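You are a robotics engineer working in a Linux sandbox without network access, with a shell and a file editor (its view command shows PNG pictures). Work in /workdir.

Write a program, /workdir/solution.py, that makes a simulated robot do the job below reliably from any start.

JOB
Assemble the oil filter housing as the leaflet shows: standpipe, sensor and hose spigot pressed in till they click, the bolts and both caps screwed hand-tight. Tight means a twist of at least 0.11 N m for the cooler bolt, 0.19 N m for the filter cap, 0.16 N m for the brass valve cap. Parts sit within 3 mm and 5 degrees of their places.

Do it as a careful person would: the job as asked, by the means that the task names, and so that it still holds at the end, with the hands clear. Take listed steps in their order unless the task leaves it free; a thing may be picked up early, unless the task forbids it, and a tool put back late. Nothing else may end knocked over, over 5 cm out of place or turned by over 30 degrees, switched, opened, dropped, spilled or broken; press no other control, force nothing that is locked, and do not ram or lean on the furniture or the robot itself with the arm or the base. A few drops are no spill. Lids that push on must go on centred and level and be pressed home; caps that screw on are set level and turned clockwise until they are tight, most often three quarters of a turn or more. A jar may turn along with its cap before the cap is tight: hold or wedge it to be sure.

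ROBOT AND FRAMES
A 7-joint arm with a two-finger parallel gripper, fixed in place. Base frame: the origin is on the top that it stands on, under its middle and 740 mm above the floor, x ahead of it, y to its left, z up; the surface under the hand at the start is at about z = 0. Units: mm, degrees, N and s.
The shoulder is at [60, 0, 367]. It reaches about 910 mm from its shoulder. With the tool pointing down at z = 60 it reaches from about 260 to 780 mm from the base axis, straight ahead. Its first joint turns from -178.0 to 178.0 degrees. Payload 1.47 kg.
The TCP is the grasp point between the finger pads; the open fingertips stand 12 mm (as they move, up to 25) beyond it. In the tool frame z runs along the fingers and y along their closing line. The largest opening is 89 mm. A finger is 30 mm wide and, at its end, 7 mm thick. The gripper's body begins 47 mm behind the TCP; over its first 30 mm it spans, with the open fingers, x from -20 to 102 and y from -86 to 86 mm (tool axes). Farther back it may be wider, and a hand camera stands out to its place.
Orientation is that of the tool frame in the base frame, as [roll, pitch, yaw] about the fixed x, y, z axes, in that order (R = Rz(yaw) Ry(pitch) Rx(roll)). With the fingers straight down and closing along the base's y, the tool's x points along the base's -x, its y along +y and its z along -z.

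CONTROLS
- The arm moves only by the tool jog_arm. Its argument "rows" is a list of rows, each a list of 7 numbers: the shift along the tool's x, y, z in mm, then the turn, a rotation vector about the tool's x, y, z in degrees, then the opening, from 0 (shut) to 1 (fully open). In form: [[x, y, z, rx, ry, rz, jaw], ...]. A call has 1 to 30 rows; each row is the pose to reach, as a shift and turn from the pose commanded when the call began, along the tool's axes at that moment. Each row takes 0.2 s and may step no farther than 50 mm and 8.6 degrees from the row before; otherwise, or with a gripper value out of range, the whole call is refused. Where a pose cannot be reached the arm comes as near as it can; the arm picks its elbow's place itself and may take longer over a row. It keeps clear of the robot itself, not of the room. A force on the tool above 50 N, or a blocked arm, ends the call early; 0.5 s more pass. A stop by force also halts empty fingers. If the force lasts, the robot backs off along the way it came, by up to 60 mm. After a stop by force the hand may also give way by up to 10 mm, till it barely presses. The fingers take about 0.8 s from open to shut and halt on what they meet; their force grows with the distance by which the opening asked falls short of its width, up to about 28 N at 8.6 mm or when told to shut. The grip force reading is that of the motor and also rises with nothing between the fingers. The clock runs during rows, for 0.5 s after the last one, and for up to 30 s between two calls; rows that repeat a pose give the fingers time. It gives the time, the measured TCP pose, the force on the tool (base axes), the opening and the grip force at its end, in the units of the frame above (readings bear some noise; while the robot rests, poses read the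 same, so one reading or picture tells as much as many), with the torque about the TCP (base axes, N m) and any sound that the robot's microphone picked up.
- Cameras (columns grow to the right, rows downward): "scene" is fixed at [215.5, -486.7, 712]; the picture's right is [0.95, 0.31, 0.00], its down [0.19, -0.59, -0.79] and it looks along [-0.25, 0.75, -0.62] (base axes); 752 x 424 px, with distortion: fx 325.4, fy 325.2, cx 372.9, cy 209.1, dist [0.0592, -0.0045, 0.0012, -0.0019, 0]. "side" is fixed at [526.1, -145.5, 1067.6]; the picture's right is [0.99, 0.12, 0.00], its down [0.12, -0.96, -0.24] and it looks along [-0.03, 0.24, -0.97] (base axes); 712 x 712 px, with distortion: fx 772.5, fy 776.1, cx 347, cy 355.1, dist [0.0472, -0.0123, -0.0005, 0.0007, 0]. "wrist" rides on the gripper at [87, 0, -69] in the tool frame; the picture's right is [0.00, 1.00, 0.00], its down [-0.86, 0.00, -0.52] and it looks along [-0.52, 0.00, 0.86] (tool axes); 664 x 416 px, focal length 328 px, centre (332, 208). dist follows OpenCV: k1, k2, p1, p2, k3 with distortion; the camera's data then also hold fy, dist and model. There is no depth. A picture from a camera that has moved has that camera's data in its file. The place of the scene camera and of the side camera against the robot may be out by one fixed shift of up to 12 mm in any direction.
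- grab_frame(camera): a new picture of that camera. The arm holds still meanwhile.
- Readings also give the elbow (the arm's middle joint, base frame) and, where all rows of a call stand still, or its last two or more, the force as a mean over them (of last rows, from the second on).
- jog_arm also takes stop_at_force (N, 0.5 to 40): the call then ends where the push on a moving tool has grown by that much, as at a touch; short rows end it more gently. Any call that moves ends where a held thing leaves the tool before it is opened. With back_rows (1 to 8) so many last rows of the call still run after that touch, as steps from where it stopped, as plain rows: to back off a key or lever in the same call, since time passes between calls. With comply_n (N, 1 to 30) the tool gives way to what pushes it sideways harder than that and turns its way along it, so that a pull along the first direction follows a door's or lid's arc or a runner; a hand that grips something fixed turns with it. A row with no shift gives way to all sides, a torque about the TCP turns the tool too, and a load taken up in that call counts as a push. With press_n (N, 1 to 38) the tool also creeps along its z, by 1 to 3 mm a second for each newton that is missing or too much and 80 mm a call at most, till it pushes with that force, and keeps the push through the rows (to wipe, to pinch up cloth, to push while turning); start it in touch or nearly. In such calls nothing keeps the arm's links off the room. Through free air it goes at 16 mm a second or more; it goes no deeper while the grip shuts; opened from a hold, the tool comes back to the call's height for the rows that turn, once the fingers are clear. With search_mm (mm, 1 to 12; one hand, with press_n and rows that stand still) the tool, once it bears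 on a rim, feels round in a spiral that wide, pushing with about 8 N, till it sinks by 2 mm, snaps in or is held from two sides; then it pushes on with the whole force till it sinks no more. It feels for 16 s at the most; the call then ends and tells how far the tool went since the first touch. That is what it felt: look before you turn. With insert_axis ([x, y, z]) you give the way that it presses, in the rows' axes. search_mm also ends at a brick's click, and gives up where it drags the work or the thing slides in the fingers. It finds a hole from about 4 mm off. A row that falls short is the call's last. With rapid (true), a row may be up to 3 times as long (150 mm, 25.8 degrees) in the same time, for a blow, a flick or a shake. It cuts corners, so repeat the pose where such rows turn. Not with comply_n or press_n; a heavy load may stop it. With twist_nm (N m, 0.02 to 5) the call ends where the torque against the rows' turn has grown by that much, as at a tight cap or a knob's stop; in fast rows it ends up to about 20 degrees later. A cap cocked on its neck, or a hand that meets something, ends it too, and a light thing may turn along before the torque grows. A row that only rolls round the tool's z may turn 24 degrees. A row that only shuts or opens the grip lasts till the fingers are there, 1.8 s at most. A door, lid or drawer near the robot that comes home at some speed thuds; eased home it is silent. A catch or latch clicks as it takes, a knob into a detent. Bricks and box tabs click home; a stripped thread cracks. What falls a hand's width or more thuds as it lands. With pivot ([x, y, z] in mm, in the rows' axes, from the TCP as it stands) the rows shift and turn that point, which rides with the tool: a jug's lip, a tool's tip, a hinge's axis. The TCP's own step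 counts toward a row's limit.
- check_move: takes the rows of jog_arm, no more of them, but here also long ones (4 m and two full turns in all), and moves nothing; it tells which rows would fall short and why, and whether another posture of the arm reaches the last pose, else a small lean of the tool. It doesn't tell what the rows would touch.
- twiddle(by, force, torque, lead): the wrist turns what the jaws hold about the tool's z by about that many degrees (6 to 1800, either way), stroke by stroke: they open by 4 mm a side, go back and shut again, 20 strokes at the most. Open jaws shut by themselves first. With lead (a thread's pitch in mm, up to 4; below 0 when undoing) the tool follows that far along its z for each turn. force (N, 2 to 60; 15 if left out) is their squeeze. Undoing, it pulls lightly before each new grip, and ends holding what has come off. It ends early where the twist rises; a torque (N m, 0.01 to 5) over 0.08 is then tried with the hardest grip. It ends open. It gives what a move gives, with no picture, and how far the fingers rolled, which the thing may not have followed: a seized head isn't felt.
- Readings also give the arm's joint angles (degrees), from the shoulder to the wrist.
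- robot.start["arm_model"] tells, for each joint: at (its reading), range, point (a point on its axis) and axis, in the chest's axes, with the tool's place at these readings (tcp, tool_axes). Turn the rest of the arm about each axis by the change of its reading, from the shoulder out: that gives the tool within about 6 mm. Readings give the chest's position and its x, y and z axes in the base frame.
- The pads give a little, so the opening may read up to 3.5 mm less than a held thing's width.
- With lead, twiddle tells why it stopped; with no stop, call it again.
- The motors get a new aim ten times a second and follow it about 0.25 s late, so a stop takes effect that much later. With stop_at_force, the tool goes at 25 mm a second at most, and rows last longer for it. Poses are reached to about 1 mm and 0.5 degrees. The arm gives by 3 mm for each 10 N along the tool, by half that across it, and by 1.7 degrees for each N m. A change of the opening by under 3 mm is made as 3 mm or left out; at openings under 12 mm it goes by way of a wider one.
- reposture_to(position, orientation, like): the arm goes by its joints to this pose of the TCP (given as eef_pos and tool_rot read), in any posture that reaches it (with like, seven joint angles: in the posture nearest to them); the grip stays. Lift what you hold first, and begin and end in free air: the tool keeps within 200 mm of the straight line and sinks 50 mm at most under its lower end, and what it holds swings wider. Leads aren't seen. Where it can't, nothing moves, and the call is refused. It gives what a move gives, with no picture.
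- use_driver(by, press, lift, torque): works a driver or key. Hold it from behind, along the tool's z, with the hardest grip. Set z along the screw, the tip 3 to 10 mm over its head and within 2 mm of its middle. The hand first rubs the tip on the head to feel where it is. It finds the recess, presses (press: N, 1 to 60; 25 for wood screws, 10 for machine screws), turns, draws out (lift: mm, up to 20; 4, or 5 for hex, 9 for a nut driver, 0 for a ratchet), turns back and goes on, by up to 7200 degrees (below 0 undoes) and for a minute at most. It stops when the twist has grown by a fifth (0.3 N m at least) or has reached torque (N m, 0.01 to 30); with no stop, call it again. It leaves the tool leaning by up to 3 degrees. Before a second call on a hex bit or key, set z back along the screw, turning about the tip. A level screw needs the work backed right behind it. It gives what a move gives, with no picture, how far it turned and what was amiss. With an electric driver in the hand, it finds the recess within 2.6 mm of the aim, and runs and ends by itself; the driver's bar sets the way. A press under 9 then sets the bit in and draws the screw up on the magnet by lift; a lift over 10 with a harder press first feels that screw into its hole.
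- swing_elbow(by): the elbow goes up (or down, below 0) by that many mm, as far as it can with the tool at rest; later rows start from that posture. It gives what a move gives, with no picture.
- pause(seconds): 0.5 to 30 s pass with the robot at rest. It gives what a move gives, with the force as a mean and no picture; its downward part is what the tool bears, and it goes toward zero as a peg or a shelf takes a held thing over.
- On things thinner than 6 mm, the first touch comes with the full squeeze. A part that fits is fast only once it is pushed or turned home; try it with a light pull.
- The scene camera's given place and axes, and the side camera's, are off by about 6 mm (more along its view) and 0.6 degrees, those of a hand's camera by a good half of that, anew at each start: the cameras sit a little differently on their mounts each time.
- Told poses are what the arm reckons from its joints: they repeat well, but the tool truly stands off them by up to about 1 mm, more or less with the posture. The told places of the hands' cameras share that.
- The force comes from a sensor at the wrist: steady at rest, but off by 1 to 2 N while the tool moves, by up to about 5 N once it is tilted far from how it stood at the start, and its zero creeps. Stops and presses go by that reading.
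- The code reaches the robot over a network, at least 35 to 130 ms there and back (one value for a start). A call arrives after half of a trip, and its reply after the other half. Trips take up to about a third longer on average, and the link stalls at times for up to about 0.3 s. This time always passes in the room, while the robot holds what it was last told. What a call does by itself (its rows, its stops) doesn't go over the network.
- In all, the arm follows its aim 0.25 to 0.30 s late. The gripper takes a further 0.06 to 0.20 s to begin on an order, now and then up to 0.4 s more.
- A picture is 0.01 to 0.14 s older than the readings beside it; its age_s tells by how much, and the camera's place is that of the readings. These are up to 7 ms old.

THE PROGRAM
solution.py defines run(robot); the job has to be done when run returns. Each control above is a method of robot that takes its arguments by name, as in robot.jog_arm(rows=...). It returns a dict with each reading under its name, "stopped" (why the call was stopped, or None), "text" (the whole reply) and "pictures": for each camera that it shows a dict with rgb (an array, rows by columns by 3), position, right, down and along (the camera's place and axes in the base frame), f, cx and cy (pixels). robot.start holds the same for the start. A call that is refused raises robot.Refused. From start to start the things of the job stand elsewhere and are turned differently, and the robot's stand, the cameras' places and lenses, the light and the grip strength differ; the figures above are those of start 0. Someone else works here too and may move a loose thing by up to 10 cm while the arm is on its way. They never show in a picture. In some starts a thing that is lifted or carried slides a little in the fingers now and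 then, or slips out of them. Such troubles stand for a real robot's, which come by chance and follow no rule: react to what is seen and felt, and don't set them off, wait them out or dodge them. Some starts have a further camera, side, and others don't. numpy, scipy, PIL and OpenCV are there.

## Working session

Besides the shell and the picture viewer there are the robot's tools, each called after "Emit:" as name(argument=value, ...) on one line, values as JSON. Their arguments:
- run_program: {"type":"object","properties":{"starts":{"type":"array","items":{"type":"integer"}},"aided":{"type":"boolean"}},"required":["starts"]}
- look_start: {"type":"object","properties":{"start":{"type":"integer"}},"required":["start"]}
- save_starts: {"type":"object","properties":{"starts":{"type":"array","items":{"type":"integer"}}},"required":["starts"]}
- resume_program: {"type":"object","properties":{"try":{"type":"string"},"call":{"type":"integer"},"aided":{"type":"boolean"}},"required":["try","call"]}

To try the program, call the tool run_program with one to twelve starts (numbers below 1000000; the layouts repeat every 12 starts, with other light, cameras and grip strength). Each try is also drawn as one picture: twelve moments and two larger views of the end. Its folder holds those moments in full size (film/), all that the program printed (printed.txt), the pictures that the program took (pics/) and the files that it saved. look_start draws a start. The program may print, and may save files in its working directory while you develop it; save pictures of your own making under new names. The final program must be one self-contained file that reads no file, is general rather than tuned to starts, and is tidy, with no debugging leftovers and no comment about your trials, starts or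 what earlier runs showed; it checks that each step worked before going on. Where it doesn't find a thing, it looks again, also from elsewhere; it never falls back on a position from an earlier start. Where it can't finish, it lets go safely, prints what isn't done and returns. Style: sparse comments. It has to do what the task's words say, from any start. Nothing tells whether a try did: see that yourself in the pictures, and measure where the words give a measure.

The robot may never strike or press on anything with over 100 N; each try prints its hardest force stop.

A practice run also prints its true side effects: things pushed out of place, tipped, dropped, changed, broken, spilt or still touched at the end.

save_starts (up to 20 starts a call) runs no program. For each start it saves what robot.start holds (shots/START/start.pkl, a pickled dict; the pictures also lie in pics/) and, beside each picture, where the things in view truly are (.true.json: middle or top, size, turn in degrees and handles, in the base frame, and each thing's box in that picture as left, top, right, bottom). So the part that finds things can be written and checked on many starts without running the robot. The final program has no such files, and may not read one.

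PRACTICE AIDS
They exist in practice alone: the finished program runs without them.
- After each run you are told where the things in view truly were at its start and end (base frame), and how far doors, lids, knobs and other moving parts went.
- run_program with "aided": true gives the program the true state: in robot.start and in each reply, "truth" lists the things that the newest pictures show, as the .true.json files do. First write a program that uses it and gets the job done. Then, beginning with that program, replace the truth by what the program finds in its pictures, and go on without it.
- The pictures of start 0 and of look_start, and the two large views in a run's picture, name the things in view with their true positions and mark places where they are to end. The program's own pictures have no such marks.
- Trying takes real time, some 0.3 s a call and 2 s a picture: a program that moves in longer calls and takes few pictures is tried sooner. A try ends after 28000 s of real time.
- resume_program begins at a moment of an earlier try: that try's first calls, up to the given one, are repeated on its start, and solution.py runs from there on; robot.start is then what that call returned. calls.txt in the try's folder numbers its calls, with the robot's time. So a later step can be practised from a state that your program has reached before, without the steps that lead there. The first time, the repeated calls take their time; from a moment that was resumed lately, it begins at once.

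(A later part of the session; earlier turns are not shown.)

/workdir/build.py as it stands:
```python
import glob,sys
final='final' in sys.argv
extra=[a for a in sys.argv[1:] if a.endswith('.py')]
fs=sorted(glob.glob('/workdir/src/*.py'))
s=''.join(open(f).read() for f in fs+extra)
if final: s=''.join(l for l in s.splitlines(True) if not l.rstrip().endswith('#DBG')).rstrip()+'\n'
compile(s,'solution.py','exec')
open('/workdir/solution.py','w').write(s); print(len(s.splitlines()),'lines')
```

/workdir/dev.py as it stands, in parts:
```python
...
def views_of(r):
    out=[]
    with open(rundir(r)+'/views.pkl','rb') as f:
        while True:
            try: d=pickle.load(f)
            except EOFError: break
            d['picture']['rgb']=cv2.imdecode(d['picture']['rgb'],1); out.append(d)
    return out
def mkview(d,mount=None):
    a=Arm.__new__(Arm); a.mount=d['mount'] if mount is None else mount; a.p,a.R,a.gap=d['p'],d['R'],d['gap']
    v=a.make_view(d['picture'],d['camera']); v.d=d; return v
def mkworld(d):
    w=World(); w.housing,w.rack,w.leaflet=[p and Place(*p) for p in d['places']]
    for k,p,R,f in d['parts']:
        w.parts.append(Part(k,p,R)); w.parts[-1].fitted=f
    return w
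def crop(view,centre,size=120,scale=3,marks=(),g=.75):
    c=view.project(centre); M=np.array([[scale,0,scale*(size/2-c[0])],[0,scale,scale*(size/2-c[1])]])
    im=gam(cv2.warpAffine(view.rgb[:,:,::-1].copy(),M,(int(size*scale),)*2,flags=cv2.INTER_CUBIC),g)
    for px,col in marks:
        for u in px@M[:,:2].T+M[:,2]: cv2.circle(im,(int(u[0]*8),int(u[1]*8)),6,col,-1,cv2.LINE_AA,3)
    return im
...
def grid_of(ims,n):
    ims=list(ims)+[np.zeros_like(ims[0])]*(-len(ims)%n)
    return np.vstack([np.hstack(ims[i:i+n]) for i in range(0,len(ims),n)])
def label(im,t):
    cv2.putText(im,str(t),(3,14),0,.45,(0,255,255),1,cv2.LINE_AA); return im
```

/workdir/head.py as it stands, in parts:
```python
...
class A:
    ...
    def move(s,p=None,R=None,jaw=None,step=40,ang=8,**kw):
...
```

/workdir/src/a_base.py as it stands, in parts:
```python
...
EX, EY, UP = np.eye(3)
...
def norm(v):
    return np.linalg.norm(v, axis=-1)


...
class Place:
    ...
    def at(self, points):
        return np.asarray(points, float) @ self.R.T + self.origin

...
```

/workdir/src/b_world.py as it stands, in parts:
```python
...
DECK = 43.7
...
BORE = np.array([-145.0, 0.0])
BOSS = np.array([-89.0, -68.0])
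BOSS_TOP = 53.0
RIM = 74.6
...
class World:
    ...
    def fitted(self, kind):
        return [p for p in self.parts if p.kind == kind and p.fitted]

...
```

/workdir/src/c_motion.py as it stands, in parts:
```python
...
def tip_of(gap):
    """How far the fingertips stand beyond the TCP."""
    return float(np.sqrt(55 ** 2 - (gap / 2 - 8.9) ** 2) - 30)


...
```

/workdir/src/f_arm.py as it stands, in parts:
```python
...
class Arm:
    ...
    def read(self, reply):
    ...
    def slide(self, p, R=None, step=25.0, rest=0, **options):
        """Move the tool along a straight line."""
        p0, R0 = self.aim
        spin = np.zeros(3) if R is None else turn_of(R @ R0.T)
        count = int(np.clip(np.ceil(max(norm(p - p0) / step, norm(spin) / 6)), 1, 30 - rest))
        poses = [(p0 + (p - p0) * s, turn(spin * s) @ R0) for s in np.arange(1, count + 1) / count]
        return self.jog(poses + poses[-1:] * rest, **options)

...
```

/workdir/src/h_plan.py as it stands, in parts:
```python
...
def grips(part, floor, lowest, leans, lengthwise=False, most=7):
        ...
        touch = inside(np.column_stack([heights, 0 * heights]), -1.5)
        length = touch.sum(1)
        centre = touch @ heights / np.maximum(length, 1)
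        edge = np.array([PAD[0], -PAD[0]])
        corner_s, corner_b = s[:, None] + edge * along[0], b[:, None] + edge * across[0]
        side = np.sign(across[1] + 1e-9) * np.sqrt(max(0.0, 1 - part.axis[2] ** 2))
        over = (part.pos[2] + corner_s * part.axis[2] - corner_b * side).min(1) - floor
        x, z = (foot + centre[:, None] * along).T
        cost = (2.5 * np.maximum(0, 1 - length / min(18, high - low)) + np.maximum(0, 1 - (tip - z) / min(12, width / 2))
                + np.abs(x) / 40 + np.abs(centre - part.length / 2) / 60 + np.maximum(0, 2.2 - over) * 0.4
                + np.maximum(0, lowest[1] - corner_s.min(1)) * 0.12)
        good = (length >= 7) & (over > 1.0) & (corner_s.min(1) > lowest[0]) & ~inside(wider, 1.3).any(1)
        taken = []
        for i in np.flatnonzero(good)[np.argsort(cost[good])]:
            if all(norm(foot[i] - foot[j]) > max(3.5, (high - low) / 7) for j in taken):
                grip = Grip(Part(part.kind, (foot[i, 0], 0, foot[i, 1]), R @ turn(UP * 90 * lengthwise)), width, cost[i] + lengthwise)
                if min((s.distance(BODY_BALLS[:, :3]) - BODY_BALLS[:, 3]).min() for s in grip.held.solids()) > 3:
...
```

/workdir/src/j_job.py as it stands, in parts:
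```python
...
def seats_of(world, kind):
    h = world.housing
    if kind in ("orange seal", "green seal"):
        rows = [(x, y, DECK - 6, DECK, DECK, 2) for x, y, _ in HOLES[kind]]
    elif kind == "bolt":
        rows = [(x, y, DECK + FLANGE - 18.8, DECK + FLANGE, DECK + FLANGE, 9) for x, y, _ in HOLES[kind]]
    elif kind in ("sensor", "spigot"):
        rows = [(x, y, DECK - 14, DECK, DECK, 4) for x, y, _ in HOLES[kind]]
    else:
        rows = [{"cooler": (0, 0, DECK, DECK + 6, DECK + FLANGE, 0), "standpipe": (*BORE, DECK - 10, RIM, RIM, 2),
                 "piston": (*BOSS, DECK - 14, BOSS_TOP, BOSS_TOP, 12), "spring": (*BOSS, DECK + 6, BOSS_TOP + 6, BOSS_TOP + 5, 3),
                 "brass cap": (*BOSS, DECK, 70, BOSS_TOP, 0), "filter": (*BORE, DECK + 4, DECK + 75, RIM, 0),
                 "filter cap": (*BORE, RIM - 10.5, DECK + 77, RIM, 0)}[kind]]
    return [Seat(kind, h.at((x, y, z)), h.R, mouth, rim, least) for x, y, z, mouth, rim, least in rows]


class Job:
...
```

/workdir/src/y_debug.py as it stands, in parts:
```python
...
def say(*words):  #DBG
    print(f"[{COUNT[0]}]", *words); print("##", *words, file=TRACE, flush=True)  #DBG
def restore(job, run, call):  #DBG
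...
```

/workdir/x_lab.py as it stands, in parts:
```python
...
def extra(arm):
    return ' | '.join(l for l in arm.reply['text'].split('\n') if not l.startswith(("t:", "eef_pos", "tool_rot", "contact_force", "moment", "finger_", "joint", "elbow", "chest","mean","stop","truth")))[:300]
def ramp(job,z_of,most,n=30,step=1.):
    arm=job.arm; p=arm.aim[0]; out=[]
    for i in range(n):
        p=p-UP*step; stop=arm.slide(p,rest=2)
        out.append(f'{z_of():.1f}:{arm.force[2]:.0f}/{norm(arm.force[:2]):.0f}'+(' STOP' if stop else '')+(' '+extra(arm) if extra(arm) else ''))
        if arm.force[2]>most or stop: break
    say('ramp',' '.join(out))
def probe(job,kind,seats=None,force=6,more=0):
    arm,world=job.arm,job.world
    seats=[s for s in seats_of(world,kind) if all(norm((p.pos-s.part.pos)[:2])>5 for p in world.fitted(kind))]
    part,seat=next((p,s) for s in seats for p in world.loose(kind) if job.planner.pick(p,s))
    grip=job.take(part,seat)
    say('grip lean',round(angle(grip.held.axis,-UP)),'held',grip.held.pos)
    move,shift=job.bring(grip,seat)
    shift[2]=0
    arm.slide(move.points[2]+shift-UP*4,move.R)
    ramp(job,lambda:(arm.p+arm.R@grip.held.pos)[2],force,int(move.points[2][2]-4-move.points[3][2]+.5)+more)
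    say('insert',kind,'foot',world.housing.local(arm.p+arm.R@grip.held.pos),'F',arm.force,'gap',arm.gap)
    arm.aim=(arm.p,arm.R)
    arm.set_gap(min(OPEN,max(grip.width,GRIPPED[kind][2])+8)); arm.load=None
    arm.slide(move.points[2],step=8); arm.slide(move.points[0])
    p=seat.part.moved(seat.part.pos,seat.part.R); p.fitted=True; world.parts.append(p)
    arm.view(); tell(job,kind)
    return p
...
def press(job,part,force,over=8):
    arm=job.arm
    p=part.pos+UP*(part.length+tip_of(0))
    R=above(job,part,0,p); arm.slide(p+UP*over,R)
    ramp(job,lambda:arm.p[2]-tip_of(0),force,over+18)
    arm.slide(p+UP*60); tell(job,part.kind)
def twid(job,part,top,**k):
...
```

```bash
cd /workdir; python3 - <<'E'
p='/workdir/x_lab.py'; s=open(p).read()
s=s.replace("    ramp(job,lambda:(arm.p+arm.R@grip.held.pos)[2],force,int(move.points[2][2]-4-move.points[3][2]+.5)+more)\n","    say('stop',(arm.slide(move.points[3]+shift-UP*more,step=2,rest=2,stop_at_force=force) or '')[:60],extra(arm))\n")
s=s.replace("arm.slide(p+UP*over,R)\n    ramp(job,lambda:arm.p[2]-tip_of(0),force,over+18)","arm.slide(p+UP*over,R); arm.slide(p-UP*5,step=2,stop_at_force=3)\n    ramp(job,lambda:arm.p[2]-tip_of(0),force,22)")
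s=s.replace("if arm.force[2]>most or stop: break","if arm.force[2]>most or stop or 'snap' in extra(arm): break")
open(p,'w').write(s)
p='/workdir/src/h_plan.py'; s=open(p).read()
s=s.replace("np.maximum(0, 1 - (tip - z) / min(12, width / 2))","4 * np.maximum(0, 1 - (tip - z) / min(12, width / 2))")
open(p,'w').write(s)
E
cat > x_e1.py <<'E'
def run(robot):
    job=Job(robot); world=job.world; restore(job,'019',432); arm=job.arm
    p=probe(job,'standpipe',force=4,more=4); press(job,p,42,8)
    p=probe(job,'piston',force=4,more=8)
    p=probe(job,'spring',force=4,more=6)
E
python3 build.py x_lab.py x_e1.py
```

```text
2067 lines
```

Emit:
resume_program(try="019_start17", call=432, aided=true)

```text
start 17: the program crashed; ended at 765 s after 45 calls; force stops 1, the hardest at 60 N; side effects: none; picture: runs/020_start17/film.png
truly, at the start (base frame, mm): large orange seal middle [517.0, 197.0, 33.0], turned 0.0 degrees; small green seal middle [625.0, 197.0, 33.0], turned 0.0 degrees; small green seal middle [679.0, 197.0, 33.0], turned 0.0 degrees; large orange seal middle [571.0, 197.0, 33.0], turned 0.0 degrees; new oil cooler middle [-43.0, 356.0, 24.0], turned 145.0 degrees; oil filter middle [361.0, 421.0, 36.0], turned -143.0 degrees; valve piston middle [517.0, 301.0, 35.0], turned 0.0 degrees; valve spring middle [679.0, 301.0, 31.0], turned 0.0 degrees; cooler bolt middle [512.0, 134.0, 7.0], turned 81.0 degrees; cooler bolt middle [291.0, 129.0, 9.0], turned 172.0 degrees; cooler bolt middle [473.0, 415.0, 9.0], turned 97.0 degrees; cooler bolt middle [551.0, 426.0, 9.0], turned -143.0 degrees; white standpipe middle [498.0, 88.0, 13.0], turned -171.0 degrees; filter cap middle [223.0, 378.0, 31.0], turned 144.0 degrees; brass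 valve cap middle [625.0, 353.0, 48.0], turned 0.0 degrees; oil pressure sensor middle [716.0, 148.0, 11.0], turned 83.0 degrees
truly, at the end (base frame, mm): small green seal middle [626.0, 198.0, 33.0], turned 0.0 degrees; new oil cooler middle [355.0, 285.0, 68.0], turned 180.0 degrees; oil filter middle [361.0, 421.0, 36.0], turned -143.0 degrees; valve piston middle [517.0, 301.0, 35.0], turned 0.0 degrees; valve spring middle [679.0, 301.0, 31.0], turned 0.0 degrees; cooler bolt middle [421.0, 313.0, 51.0], turned -105.0 degrees; cooler bolt middle [291.0, 129.0, 9.0], turned 172.0 degrees; cooler bolt middle [473.0, 415.0, 9.0], turned 97.0 degrees; cooler bolt middle [551.0, 426.0, 9.0], turned -143.0 degrees; white standpipe middle [210.0, 285.0, 76.0], turned -57.0 degrees; filter cap middle [223.0, 378.0, 31.0], turned 144.0 degrees; brass valve cap middle [625.0, 353.0, 48.0], turned 0.0 degrees; oil pressure sensor middle [716.0, 148.0, 11.0], turned 83.0 degrees; hose spigot middle [398.0, 217.0, 56.0], turned -36.0 degrees; oil housing leaflet middle [208.0, 605.0, 133.0], turned 1.0 degrees; housing parts holder middle [598.0, 275.0, 13.0], turned 0.0 degrees
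[434] refit standpipe 0.89 [-0.02  0.13  0.18] 0.1
[434]    -> [497.37  87.7   11.92] rise -4.5 0.89 1
[438] refit standpipe 0.79 [-0.13  0.39  0.16] 0.2
[438]    -> [497.34  87.9   12.06] rise -4.9 0.84 2
[441] down None [0.3  0.3  0.03] [-0.5 -0.6  0.2]
[442] shut 19.6 28.4 [-0.4 -0.4  0.4] [0. 0. 0.]
[444] lifted 19.6 [-0.2 -0.8 -0.2]
[444] grip lean 69 held [-55.41  -0.    43.05]
[452] in hand [-0.52 -0.24 -0.56  0.06] (0.7981780171394348, 0.23076923076923078)
[452] housing shift [0. 0. 0. 0.] (0.0, 0.0)
[454] stop stopped in row 25: the force on the tool changed by as much  
[454] insert standpipe foot [-144.99    0.18   35.14] F [ 0.2 -0.7  1.8] gap 19.6
[459] TRUTH [([-145.0, 0.2, 77.0], 0, -57.0, [35.0, 119.0])]
[475] ramp 119.2:2/1 119.2:5/1 119.2:7/1 119.5:10/2 119.4:12/2 119.4:14/3 119.3:16/3 119.2:17/2 119.2:20/3 118.3:25/10 heard: snap
[477] TRUTH [([-145.0, 0.2, 76.0], 0, -57.0, [34.0, 118.0])]
Traceback (most recent call last):
  File "solution.py", line 2066, in run
    p=probe(job,'piston',force=4,more=8)
  File "solution.py", line 2025, in probe
    part,seat=next((p,s) for s in seats for p in world.loose(kind) if job.planner.pick(p,s))
              ~~~~^^^^^^^^^^^^^^^^^^^^^^^^^^^^^^^^^^^^^^^^^^^^^^^^^^^^^^^^^^^^^^^^^^^^^^^^^^
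StopIteration
```

```bash
cd /workdir; python3 - <<'E'
p='/workdir/src/j_job.py'; s=open(p).read()
s=s.replace("BOSS_TOP, BOSS_TOP, 12)","BOSS_TOP, BOSS_TOP, 16)")
open(p,'w').write(s)
E
cat > x_e1.py <<'E'
def run(robot):
    job=Job(robot); world=job.world; restore(job,'020',477); arm=job.arm
    p=probe(job,'piston',force=4,more=0)
    p=probe(job,'spring',force=4,more=0)
    p=probe(job,'brass cap',force=4,more=3)
E
python3 build.py x_lab.py x_e1.py
```

```text
2067 lines
```

Emit:
resume_program(try="020_start17", call=477, aided=true)

```text
start 17: the program ran to its end; ended at 851 s after 75 calls; force stops 0; side effects: none; picture: runs/021_start17/film.png
truly, at the start (base frame, mm): large orange seal middle [517.0, 197.0, 33.0], turned 0.0 degrees; small green seal middle [625.0, 197.0, 33.0], turned 0.0 degrees; small green seal middle [679.0, 197.0, 33.0], turned 0.0 degrees; large orange seal middle [571.0, 197.0, 33.0], turned 0.0 degrees; new oil cooler middle [-43.0, 356.0, 24.0], turned 145.0 degrees; oil filter middle [361.0, 421.0, 36.0], turned -143.0 degrees; valve piston middle [517.0, 301.0, 35.0], turned 0.0 degrees; valve spring middle [679.0, 301.0, 31.0], turned 0.0 degrees; cooler bolt middle [512.0, 134.0, 7.0], turned 81.0 degrees; cooler bolt middle [291.0, 129.0, 9.0], turned 172.0 degrees; cooler bolt middle [473.0, 415.0, 9.0], turned 97.0 degrees; cooler bolt middle [551.0, 426.0, 9.0], turned -143.0 degrees; white standpipe middle [498.0, 88.0, 13.0], turned -171.0 degrees; filter cap middle [223.0, 378.0, 31.0], turned 144.0 degrees; brass valve cap middle [625.0, 353.0, 48.0], turned 0.0 degrees; oil pressure sensor middle [716.0, 148.0, 11.0], turned 83.0 degrees
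truly, at the end (base frame, mm): small green seal middle [626.0, 198.0, 33.0], turned 0.0 degrees; new oil cooler middle [355.0, 285.0, 68.0], turned 180.0 degrees; oil filter middle [361.0, 421.0, 36.0], turned -143.0 degrees; cooler bolt middle [421.0, 313.0, 51.0], turned -105.0 degrees; cooler bolt middle [291.0, 129.0, 9.0], turned 172.0 degrees; cooler bolt middle [473.0, 415.0, 9.0], turned 97.0 degrees; cooler bolt middle [551.0, 426.0, 9.0], turned -143.0 degrees; white standpipe middle [210.0, 285.0, 76.0], turned -57.0 degrees; filter cap middle [223.0, 378.0, 31.0], turned 144.0 degrees; brass valve cap middle [266.0, 217.0, 72.0], turned 122.0 degrees; oil pressure sensor middle [716.0, 148.0, 11.0], turned 83.0 degrees; hose spigot middle [398.0, 217.0, 56.0], turned -36.0 degrees; housing parts holder middle [598.0, 275.0, 13.0], turned 0.0 degrees; oil housing leaflet middle [208.0, 605.0, 133.0], turned 1.0 degrees
[482] refit piston 0.95 [0.76 0.88 0.  ] 0.0
[482]    -> [517.29 301.09  35.  ] rise 90.0 0.95 1
[485] down None [0.51 0.01 0.33] [-0.3 -0.9  0.2]
[486] shut 13.6 28.2 [-0.5 -0.8  0. ] [-0.1  0.  -0.1]
[488] lifted 13.6 [-0.4 -1.  -0.9]
[488] grip lean 0 held [-0.31  0.   35.3 ]
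[494] in hand [-0.29  0.1   0.16 -3.43] (0.878037691116333, 0.2631578947368421)
[494] housing shift [ 0.3   0.1  -0.42  0.01] (1.0, 0.07042253521126761)
[496] stop stopped in row 7: the force on the tool changed by as much a 
[496] insert piston foot [-88.55 -67.53  48.1 ] F [ 0.2 -0.2 -2.9] gap 13.6
[501] TRUTH [([-88.9, -67.8, 62.0], 0, 0.0, [48.0, 76.0])]
[507] refit spring 0.83 [0.54 1.7  0.  ] 0.0
[507]    -> [679.35 302.24  30.5 ] rise 90.0 0.82 1
[510] down None [ 0.15  0.26 -0.15] [ 0.1 -0.8  0.2]
[511] shut 12.8 15.4 [ 0.2 -1.   0.2] [-0.1  0.  -0.2]
[513] lifted 12.8 [-0.1 -0.7  0.5]
[513] grip lean 0 held [-0.24 -0.   31.8 ]
[520] in hand [-1.73 -0.01 -0.61 -3.8 ] (0.7730738520622253, 0.1694915254237288)
[520] housing shift [ 0.24  0.08 -0.63  0.01] (1.0, 0.07042253521126761)
[522] stop stopped in row 3: the force on the tool changed by as much a 
[522] insert spring foot [-88.44 -67.85  63.4 ] F [ 1.  -0.9  0.4] gap 12.0
[527] TRUTH [([-88.9, -68.8, 74.0], 1, -45.0, [64.0, 83.0])]
[532] refit brass cap 0.68 [-0.36  0.65 -0.  ] 0.0
[532]    -> [624.42 352.21  48.  ] rise 89.9 0.68 1
[535] down None [ 0.09 -0.2   0.15] [-0.3 -0.4  0.1]
[536] shut 26.0 27.6 [-0.3 -0.5  0.2] [-0.1 -0.1 -0.1]
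[538] lifted 26.0 [-0.3 -1.1 -0.8]
[538] grip lean 0 held [-0.12  0.   44.5 ]
[545] in hand [0.88 0.51 0.48 1.02] (0.5237399935722351, 0.35294117647058826)
[545] housing shift [0. 0. 0. 0.] (0.0, 0.0)
[547] stop stopped in row 12: the force on the tool changed by as much  
[547] insert brass cap foot [-89.32 -68.12  55.1 ] F [-0.1 -1.  -0.1] gap 26.0
[552] TRUTH [([-88.9, -67.8, 72.0], 0, 122.0, [50.0, 94.0])]
```

```bash
cd /workdir; cat > /tmp/t2.py <<'E'
exec(open('/workdir/dev.py').read())
D=views_of('021'); w=mkworld(D[-1]); ims=[]
for d in D:
    v=mkview(d)
    print(d['call'],[(t['name'],t['foot_top_z']) for t in d['truth'] or [] if 'valve' in t['name'] and norm(np.array(t['centre'][:2])-(266,217))<30])
    if d['call'] in (482,494,500,507,520,526,532,545,551):
        c=w.housing.at((*BOSS,62)) if d['call'] not in (482,507,532) else d['p']*(1,1,0)+UP*35
        ims.append(label(crop(v,c,130,3),d['call']))
cv2.imwrite('/tmp/s.png',grid_of(ims,3))
E
python3 /tmp/t2.py; ls v/ | head -50
```

```text
482 []
494 [('valve piston', [61.0, 89.0])]
500 [('valve piston', [48.0, 76.0])]
507 [('valve piston', [48.0, 76.0])]
520 [('valve piston', [45.0, 75.0]), ('valve spring', [67.0, 90.0])]
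526 [('valve piston', [44.0, 72.0]), ('valve spring', [64.0, 83.0])]
532 [('valve piston', [44.0, 72.0]), ('valve spring', [64.0, 83.0])]
545 [('valve piston', [44.0, 72.0]), ('valve spring', [64.0, 83.0]), ('brass valve cap', [77.0, 121.0])]
551 [('valve piston', [44.0, 72.0]), ('valve spring', [64.0, 83.0]), ('brass valve cap', [50.0, 94.0])]
a.png
b.png
cal.pkl
cal0.pkl
det12.pkl
det13.pkl
det14.pkl
det15.pkl
det16.pkl
det17.pkl
det18.pkl
det19.pkl
det20.pkl
det21.pkl
det22.pkl
det23.pkl
hous.pkl
leaf0.png
leaf1.png
leaf2.png
scene0.png
scene1.png
side0.png
side1.png
wrist0.png
wrist1.png
```

View /tmp/s.png

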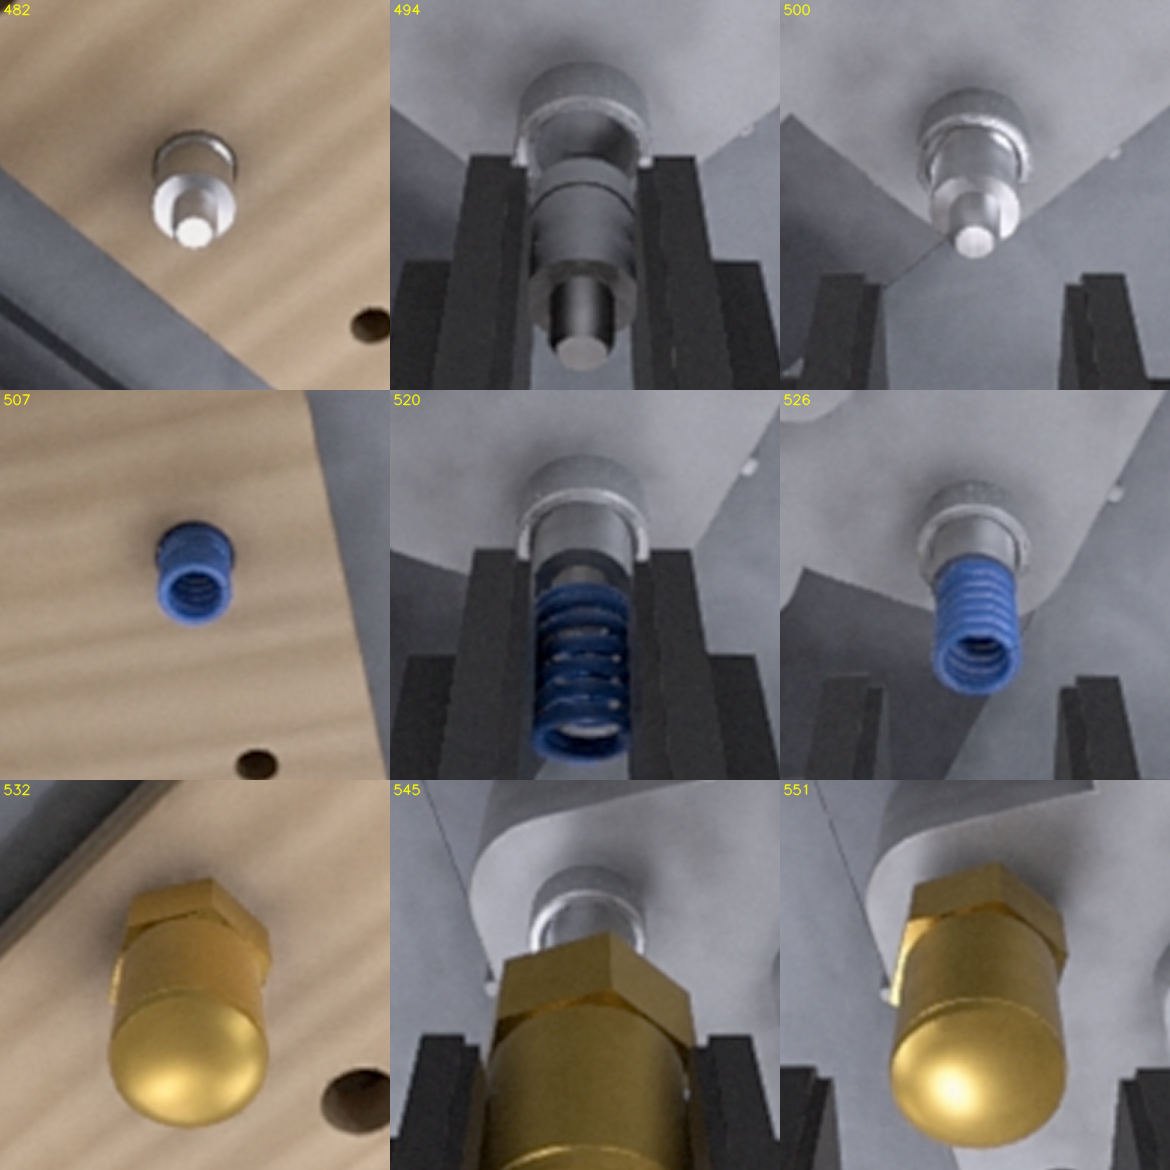

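```bash
cd /workdir
python3 - <<'E'
p='/workdir/src/j_job.py'; s=open(p).read()
s=s.replace('(*BORE, DECK + 4, DECK + 75, RIM, 0)','(*BORE, DECK + 4, 120, RIM, 0)').replace('(*BORE, RIM - 10.5, DECK + 77, RIM, 0)','(*BORE, RIM - 10.5, 122, RIM, 0)')
open(p,'w').write(s)
E
cat > x_e1.py <<'E'
def run(robot):
    job=Job(robot); world=job.world; restore(job,'021',552); arm=job.arm
    p=world.fitted('brass cap')[0]; p.pos[2]=50; world.fitted('standpipe')[0].pos[2]=34
    twid(job,p,68+tip_of(26),gap=38,by=360,lead=1.5,force=15,torque=0.22,n=5)
    p=probe(job,'filter',force=4,more=4); press(job,p,20,8)
    p=probe(job,'filter cap',force=4,more=4)
E
python3 build.py x_lab.py x_e1.py
```

```text
2068 lines
```

Emit:
resume_program(try="021_start17", call=552, aided=true)

```text
start 17: the program ran to its end; ended at 1060 s after 80 calls; force stops 0; side effects: none; picture: runs/022_start17/film.png
truly, at the start (base frame, mm): large orange seal middle [517.0, 197.0, 33.0], turned 0.0 degrees; small green seal middle [625.0, 197.0, 33.0], turned 0.0 degrees; small green seal middle [679.0, 197.0, 33.0], turned 0.0 degrees; large orange seal middle [571.0, 197.0, 33.0], turned 0.0 degrees; new oil cooler middle [-43.0, 356.0, 24.0], turned 145.0 degrees; oil filter middle [361.0, 421.0, 36.0], turned -143.0 degrees; valve piston middle [517.0, 301.0, 35.0], turned 0.0 degrees; valve spring middle [679.0, 301.0, 31.0], turned 0.0 degrees; cooler bolt middle [512.0, 134.0, 7.0], turned 81.0 degrees; cooler bolt middle [291.0, 129.0, 9.0], turned 172.0 degrees; cooler bolt middle [473.0, 415.0, 9.0], turned 97.0 degrees; cooler bolt middle [551.0, 426.0, 9.0], turned -143.0 degrees; white standpipe middle [498.0, 88.0, 13.0], turned -171.0 degrees; filter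 cap middle [223.0, 378.0, 31.0], turned 144.0 degrees; brass valve cap middle [625.0, 353.0, 48.0], turned 0.0 degrees; oil pressure sensor middle [716.0, 148.0, 11.0], turned 83.0 degrees
truly, at the end (base frame, mm): small green seal middle [626.0, 198.0, 33.0], turned 0.0 degrees; new oil cooler middle [355.0, 285.0, 68.0], turned 180.0 degrees; cooler bolt middle [421.0, 313.0, 51.0], turned -105.0 degrees; cooler bolt middle [291.0, 129.0, 9.0], turned 172.0 degrees; cooler bolt middle [473.0, 415.0, 9.0], turned 97.0 degrees; cooler bolt middle [551.0, 426.0, 9.0], turned -143.0 degrees; filter cap middle [210.0, 285.0, 113.0], turned -8.0 degrees; brass valve cap middle [266.0, 217.0, 66.0], turned 127.0 degrees; oil pressure sensor middle [716.0, 148.0, 11.0], turned 83.0 degrees; hose spigot middle [398.0, 217.0, 56.0], turned -36.0 degrees; oil housing leaflet middle [208.0, 605.0, 133.0], turned 1.0 degrees; housing parts holder middle [598.0, 275.0, 13.0], turned 0.0 degrees
[558] twiddle None [266.1 217.2  91.4] 39.2 None fingers rolled: 360.0 | strokes: 3
[559] TRUTH [([-88.9, -67.8, 71.0], 0, 120.0, [49.0, 93.0])]
[560] twiddle None [266.7 217.   89.2] 39.2 None fingers rolled: 360.0 | strokes: 4
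[561] TRUTH [([-88.9, -67.8, 69.0], 0, 120.0, [47.0, 91.0])]
[562] twiddle None [266.1 218.3  87.7] 39.2 None fingers rolled: 360.0 | strokes: 4
[563] TRUTH [([-88.9, -67.8, 68.0], 0, 120.0, [46.0, 90.0])]
[564] twiddle None [266.3 217.7  85.4] 40.0 None fingers rolled: 360.0 | strokes: 4
[565] TRUTH [([-88.9, -67.8, 66.0], 0, 132.0, [44.0, 88.0])]
[566] twiddle None [266.1 217.   85.4] 38.8 the twist at the wrist rose to the torque asked for fingers rolled: 1.0 | strokes: 2
[567] TRUTH [([-88.9, -67.8, 66.0], 0, 127.0, [44.0, 88.0])]
[572] refit filter 0.97 [0.04 0.52 0.  ] 0.0
[572]    -> [360.83 421.42  36.  ] rise 90.0 0.96 1
[575] down None [ 0.17 -0.31 -0.32] [ 0.1 -0.4  0.6]
[576] shut 46.8 27.4 [ 0.2 -0.5  0.5] [0.  0.1 0.2]
[578] lifted 46.8 [-0.2 -0.5 -0.1]
[578] grip lean 0 held [-0.1  0.  65.7]
[584] in hand [-0.43  0.21 -0.66 -0.33] (0.6408010125160217, 0.675)
[584] housing shift [0. 0. 0. 0.] (0.0, 0.0)
[586] stop  
[586] insert filter foot [-145.13    0.25   43.7 ] F [ 0.1 -0.2  0. ] gap 46.8
[591] TRUTH [([-145.0, -0.8, 84.0], 0, 142.0, [48.0, 120.0])]
[603] ramp 120.2:3/1 120.3:6/2 120.3:8/2 120.3:12/5 120.3:14/5 120.2:16/6 120.2:19/7 120.1:22/9
[605] TRUTH [([-145.0, 0.2, 84.0], 0, 142.0, [48.0, 120.0])]
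[607] refit filter cap 0.54 [-1.36  1.04 -0.06] 0.3
[611] refit filter cap 0.77 [-5.44  4.59 -0.63] 0.8
[611]    -> [217.75 382.93  29.35] rise -3.8 0.76 1
[614] down None [0.23 0.03 0.19] [-0.2 -0.6  0.4]
[615] shut 58.4 27.3 [-0.2 -0.9  0.9] [0.  0.1 0.2]
[617] lifted 58.4 [ 0.  -1.1 -0.4]
[617] grip lean 55 held [-32.04   0.    29.08]
[625] in hand [ 0.29  0.02 -0.36  0.5 ] (0.23702974617481232, 0.40816326530612246)
[625] housing shift [0. 0. 0. 0.] (0.0, 0.0)
[627] stop stopped in row 21: the force on the tool changed by as much  
[627] insert filter cap foot [-145.45    0.26   80.68] F [-0.5 -1.3  5.6] gap 58.4
[632] TRUTH [([-145.0, 0.2, 113.0], 0, -8.0, [73.0, 153.0])]
```

```bash
cd /workdir && wc -l src/*.py *.py && cat build.py
```

```text
   154 src/a_base.py
   241 src/b_world.py
   309 src/c_motion.py
   301 src/d_vision.py
   229 src/e_parts.py
   160 src/f_arm.py
   188 src/g_find.py
   284 src/h_plan.py
   105 src/j_job.py
    36 src/y_debug.py
     8 build.py
    40 carve.py
    34 dev.py
    66 head.py
    12 kin0.py
    54 meas.py
    12 show.py
  2068 solution.py
    33 t_det.py
    21 t_ik.py
     8 t_plan.py
    37 t_prof.py
    33 t_station.py
    15 t_why.py
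    63 util.py
     6 x_e1.py
    10 x_find.py
    55 x_lab.py
    27 x_noise.py
    27 x_survey.py
    54 x_try.py
  4690 total
import glob,sys
final='final' in sys.argv
extra=[a for a in sys.argv[1:] if a.endswith('.py')]
fs=sorted(glob.glob('/workdir/src/*.py'))
s=''.join(open(f).read() for f in fs+extra)
if final: s=''.join(l for l in s.splitlines(True) if not l.rstrip().endswith('#DBG')).rstrip()+'\n'
compile(s,'solution.py','exec')
open('/workdir/solution.py','w').write(s); print(len(s.splitlines()),'lines')
```

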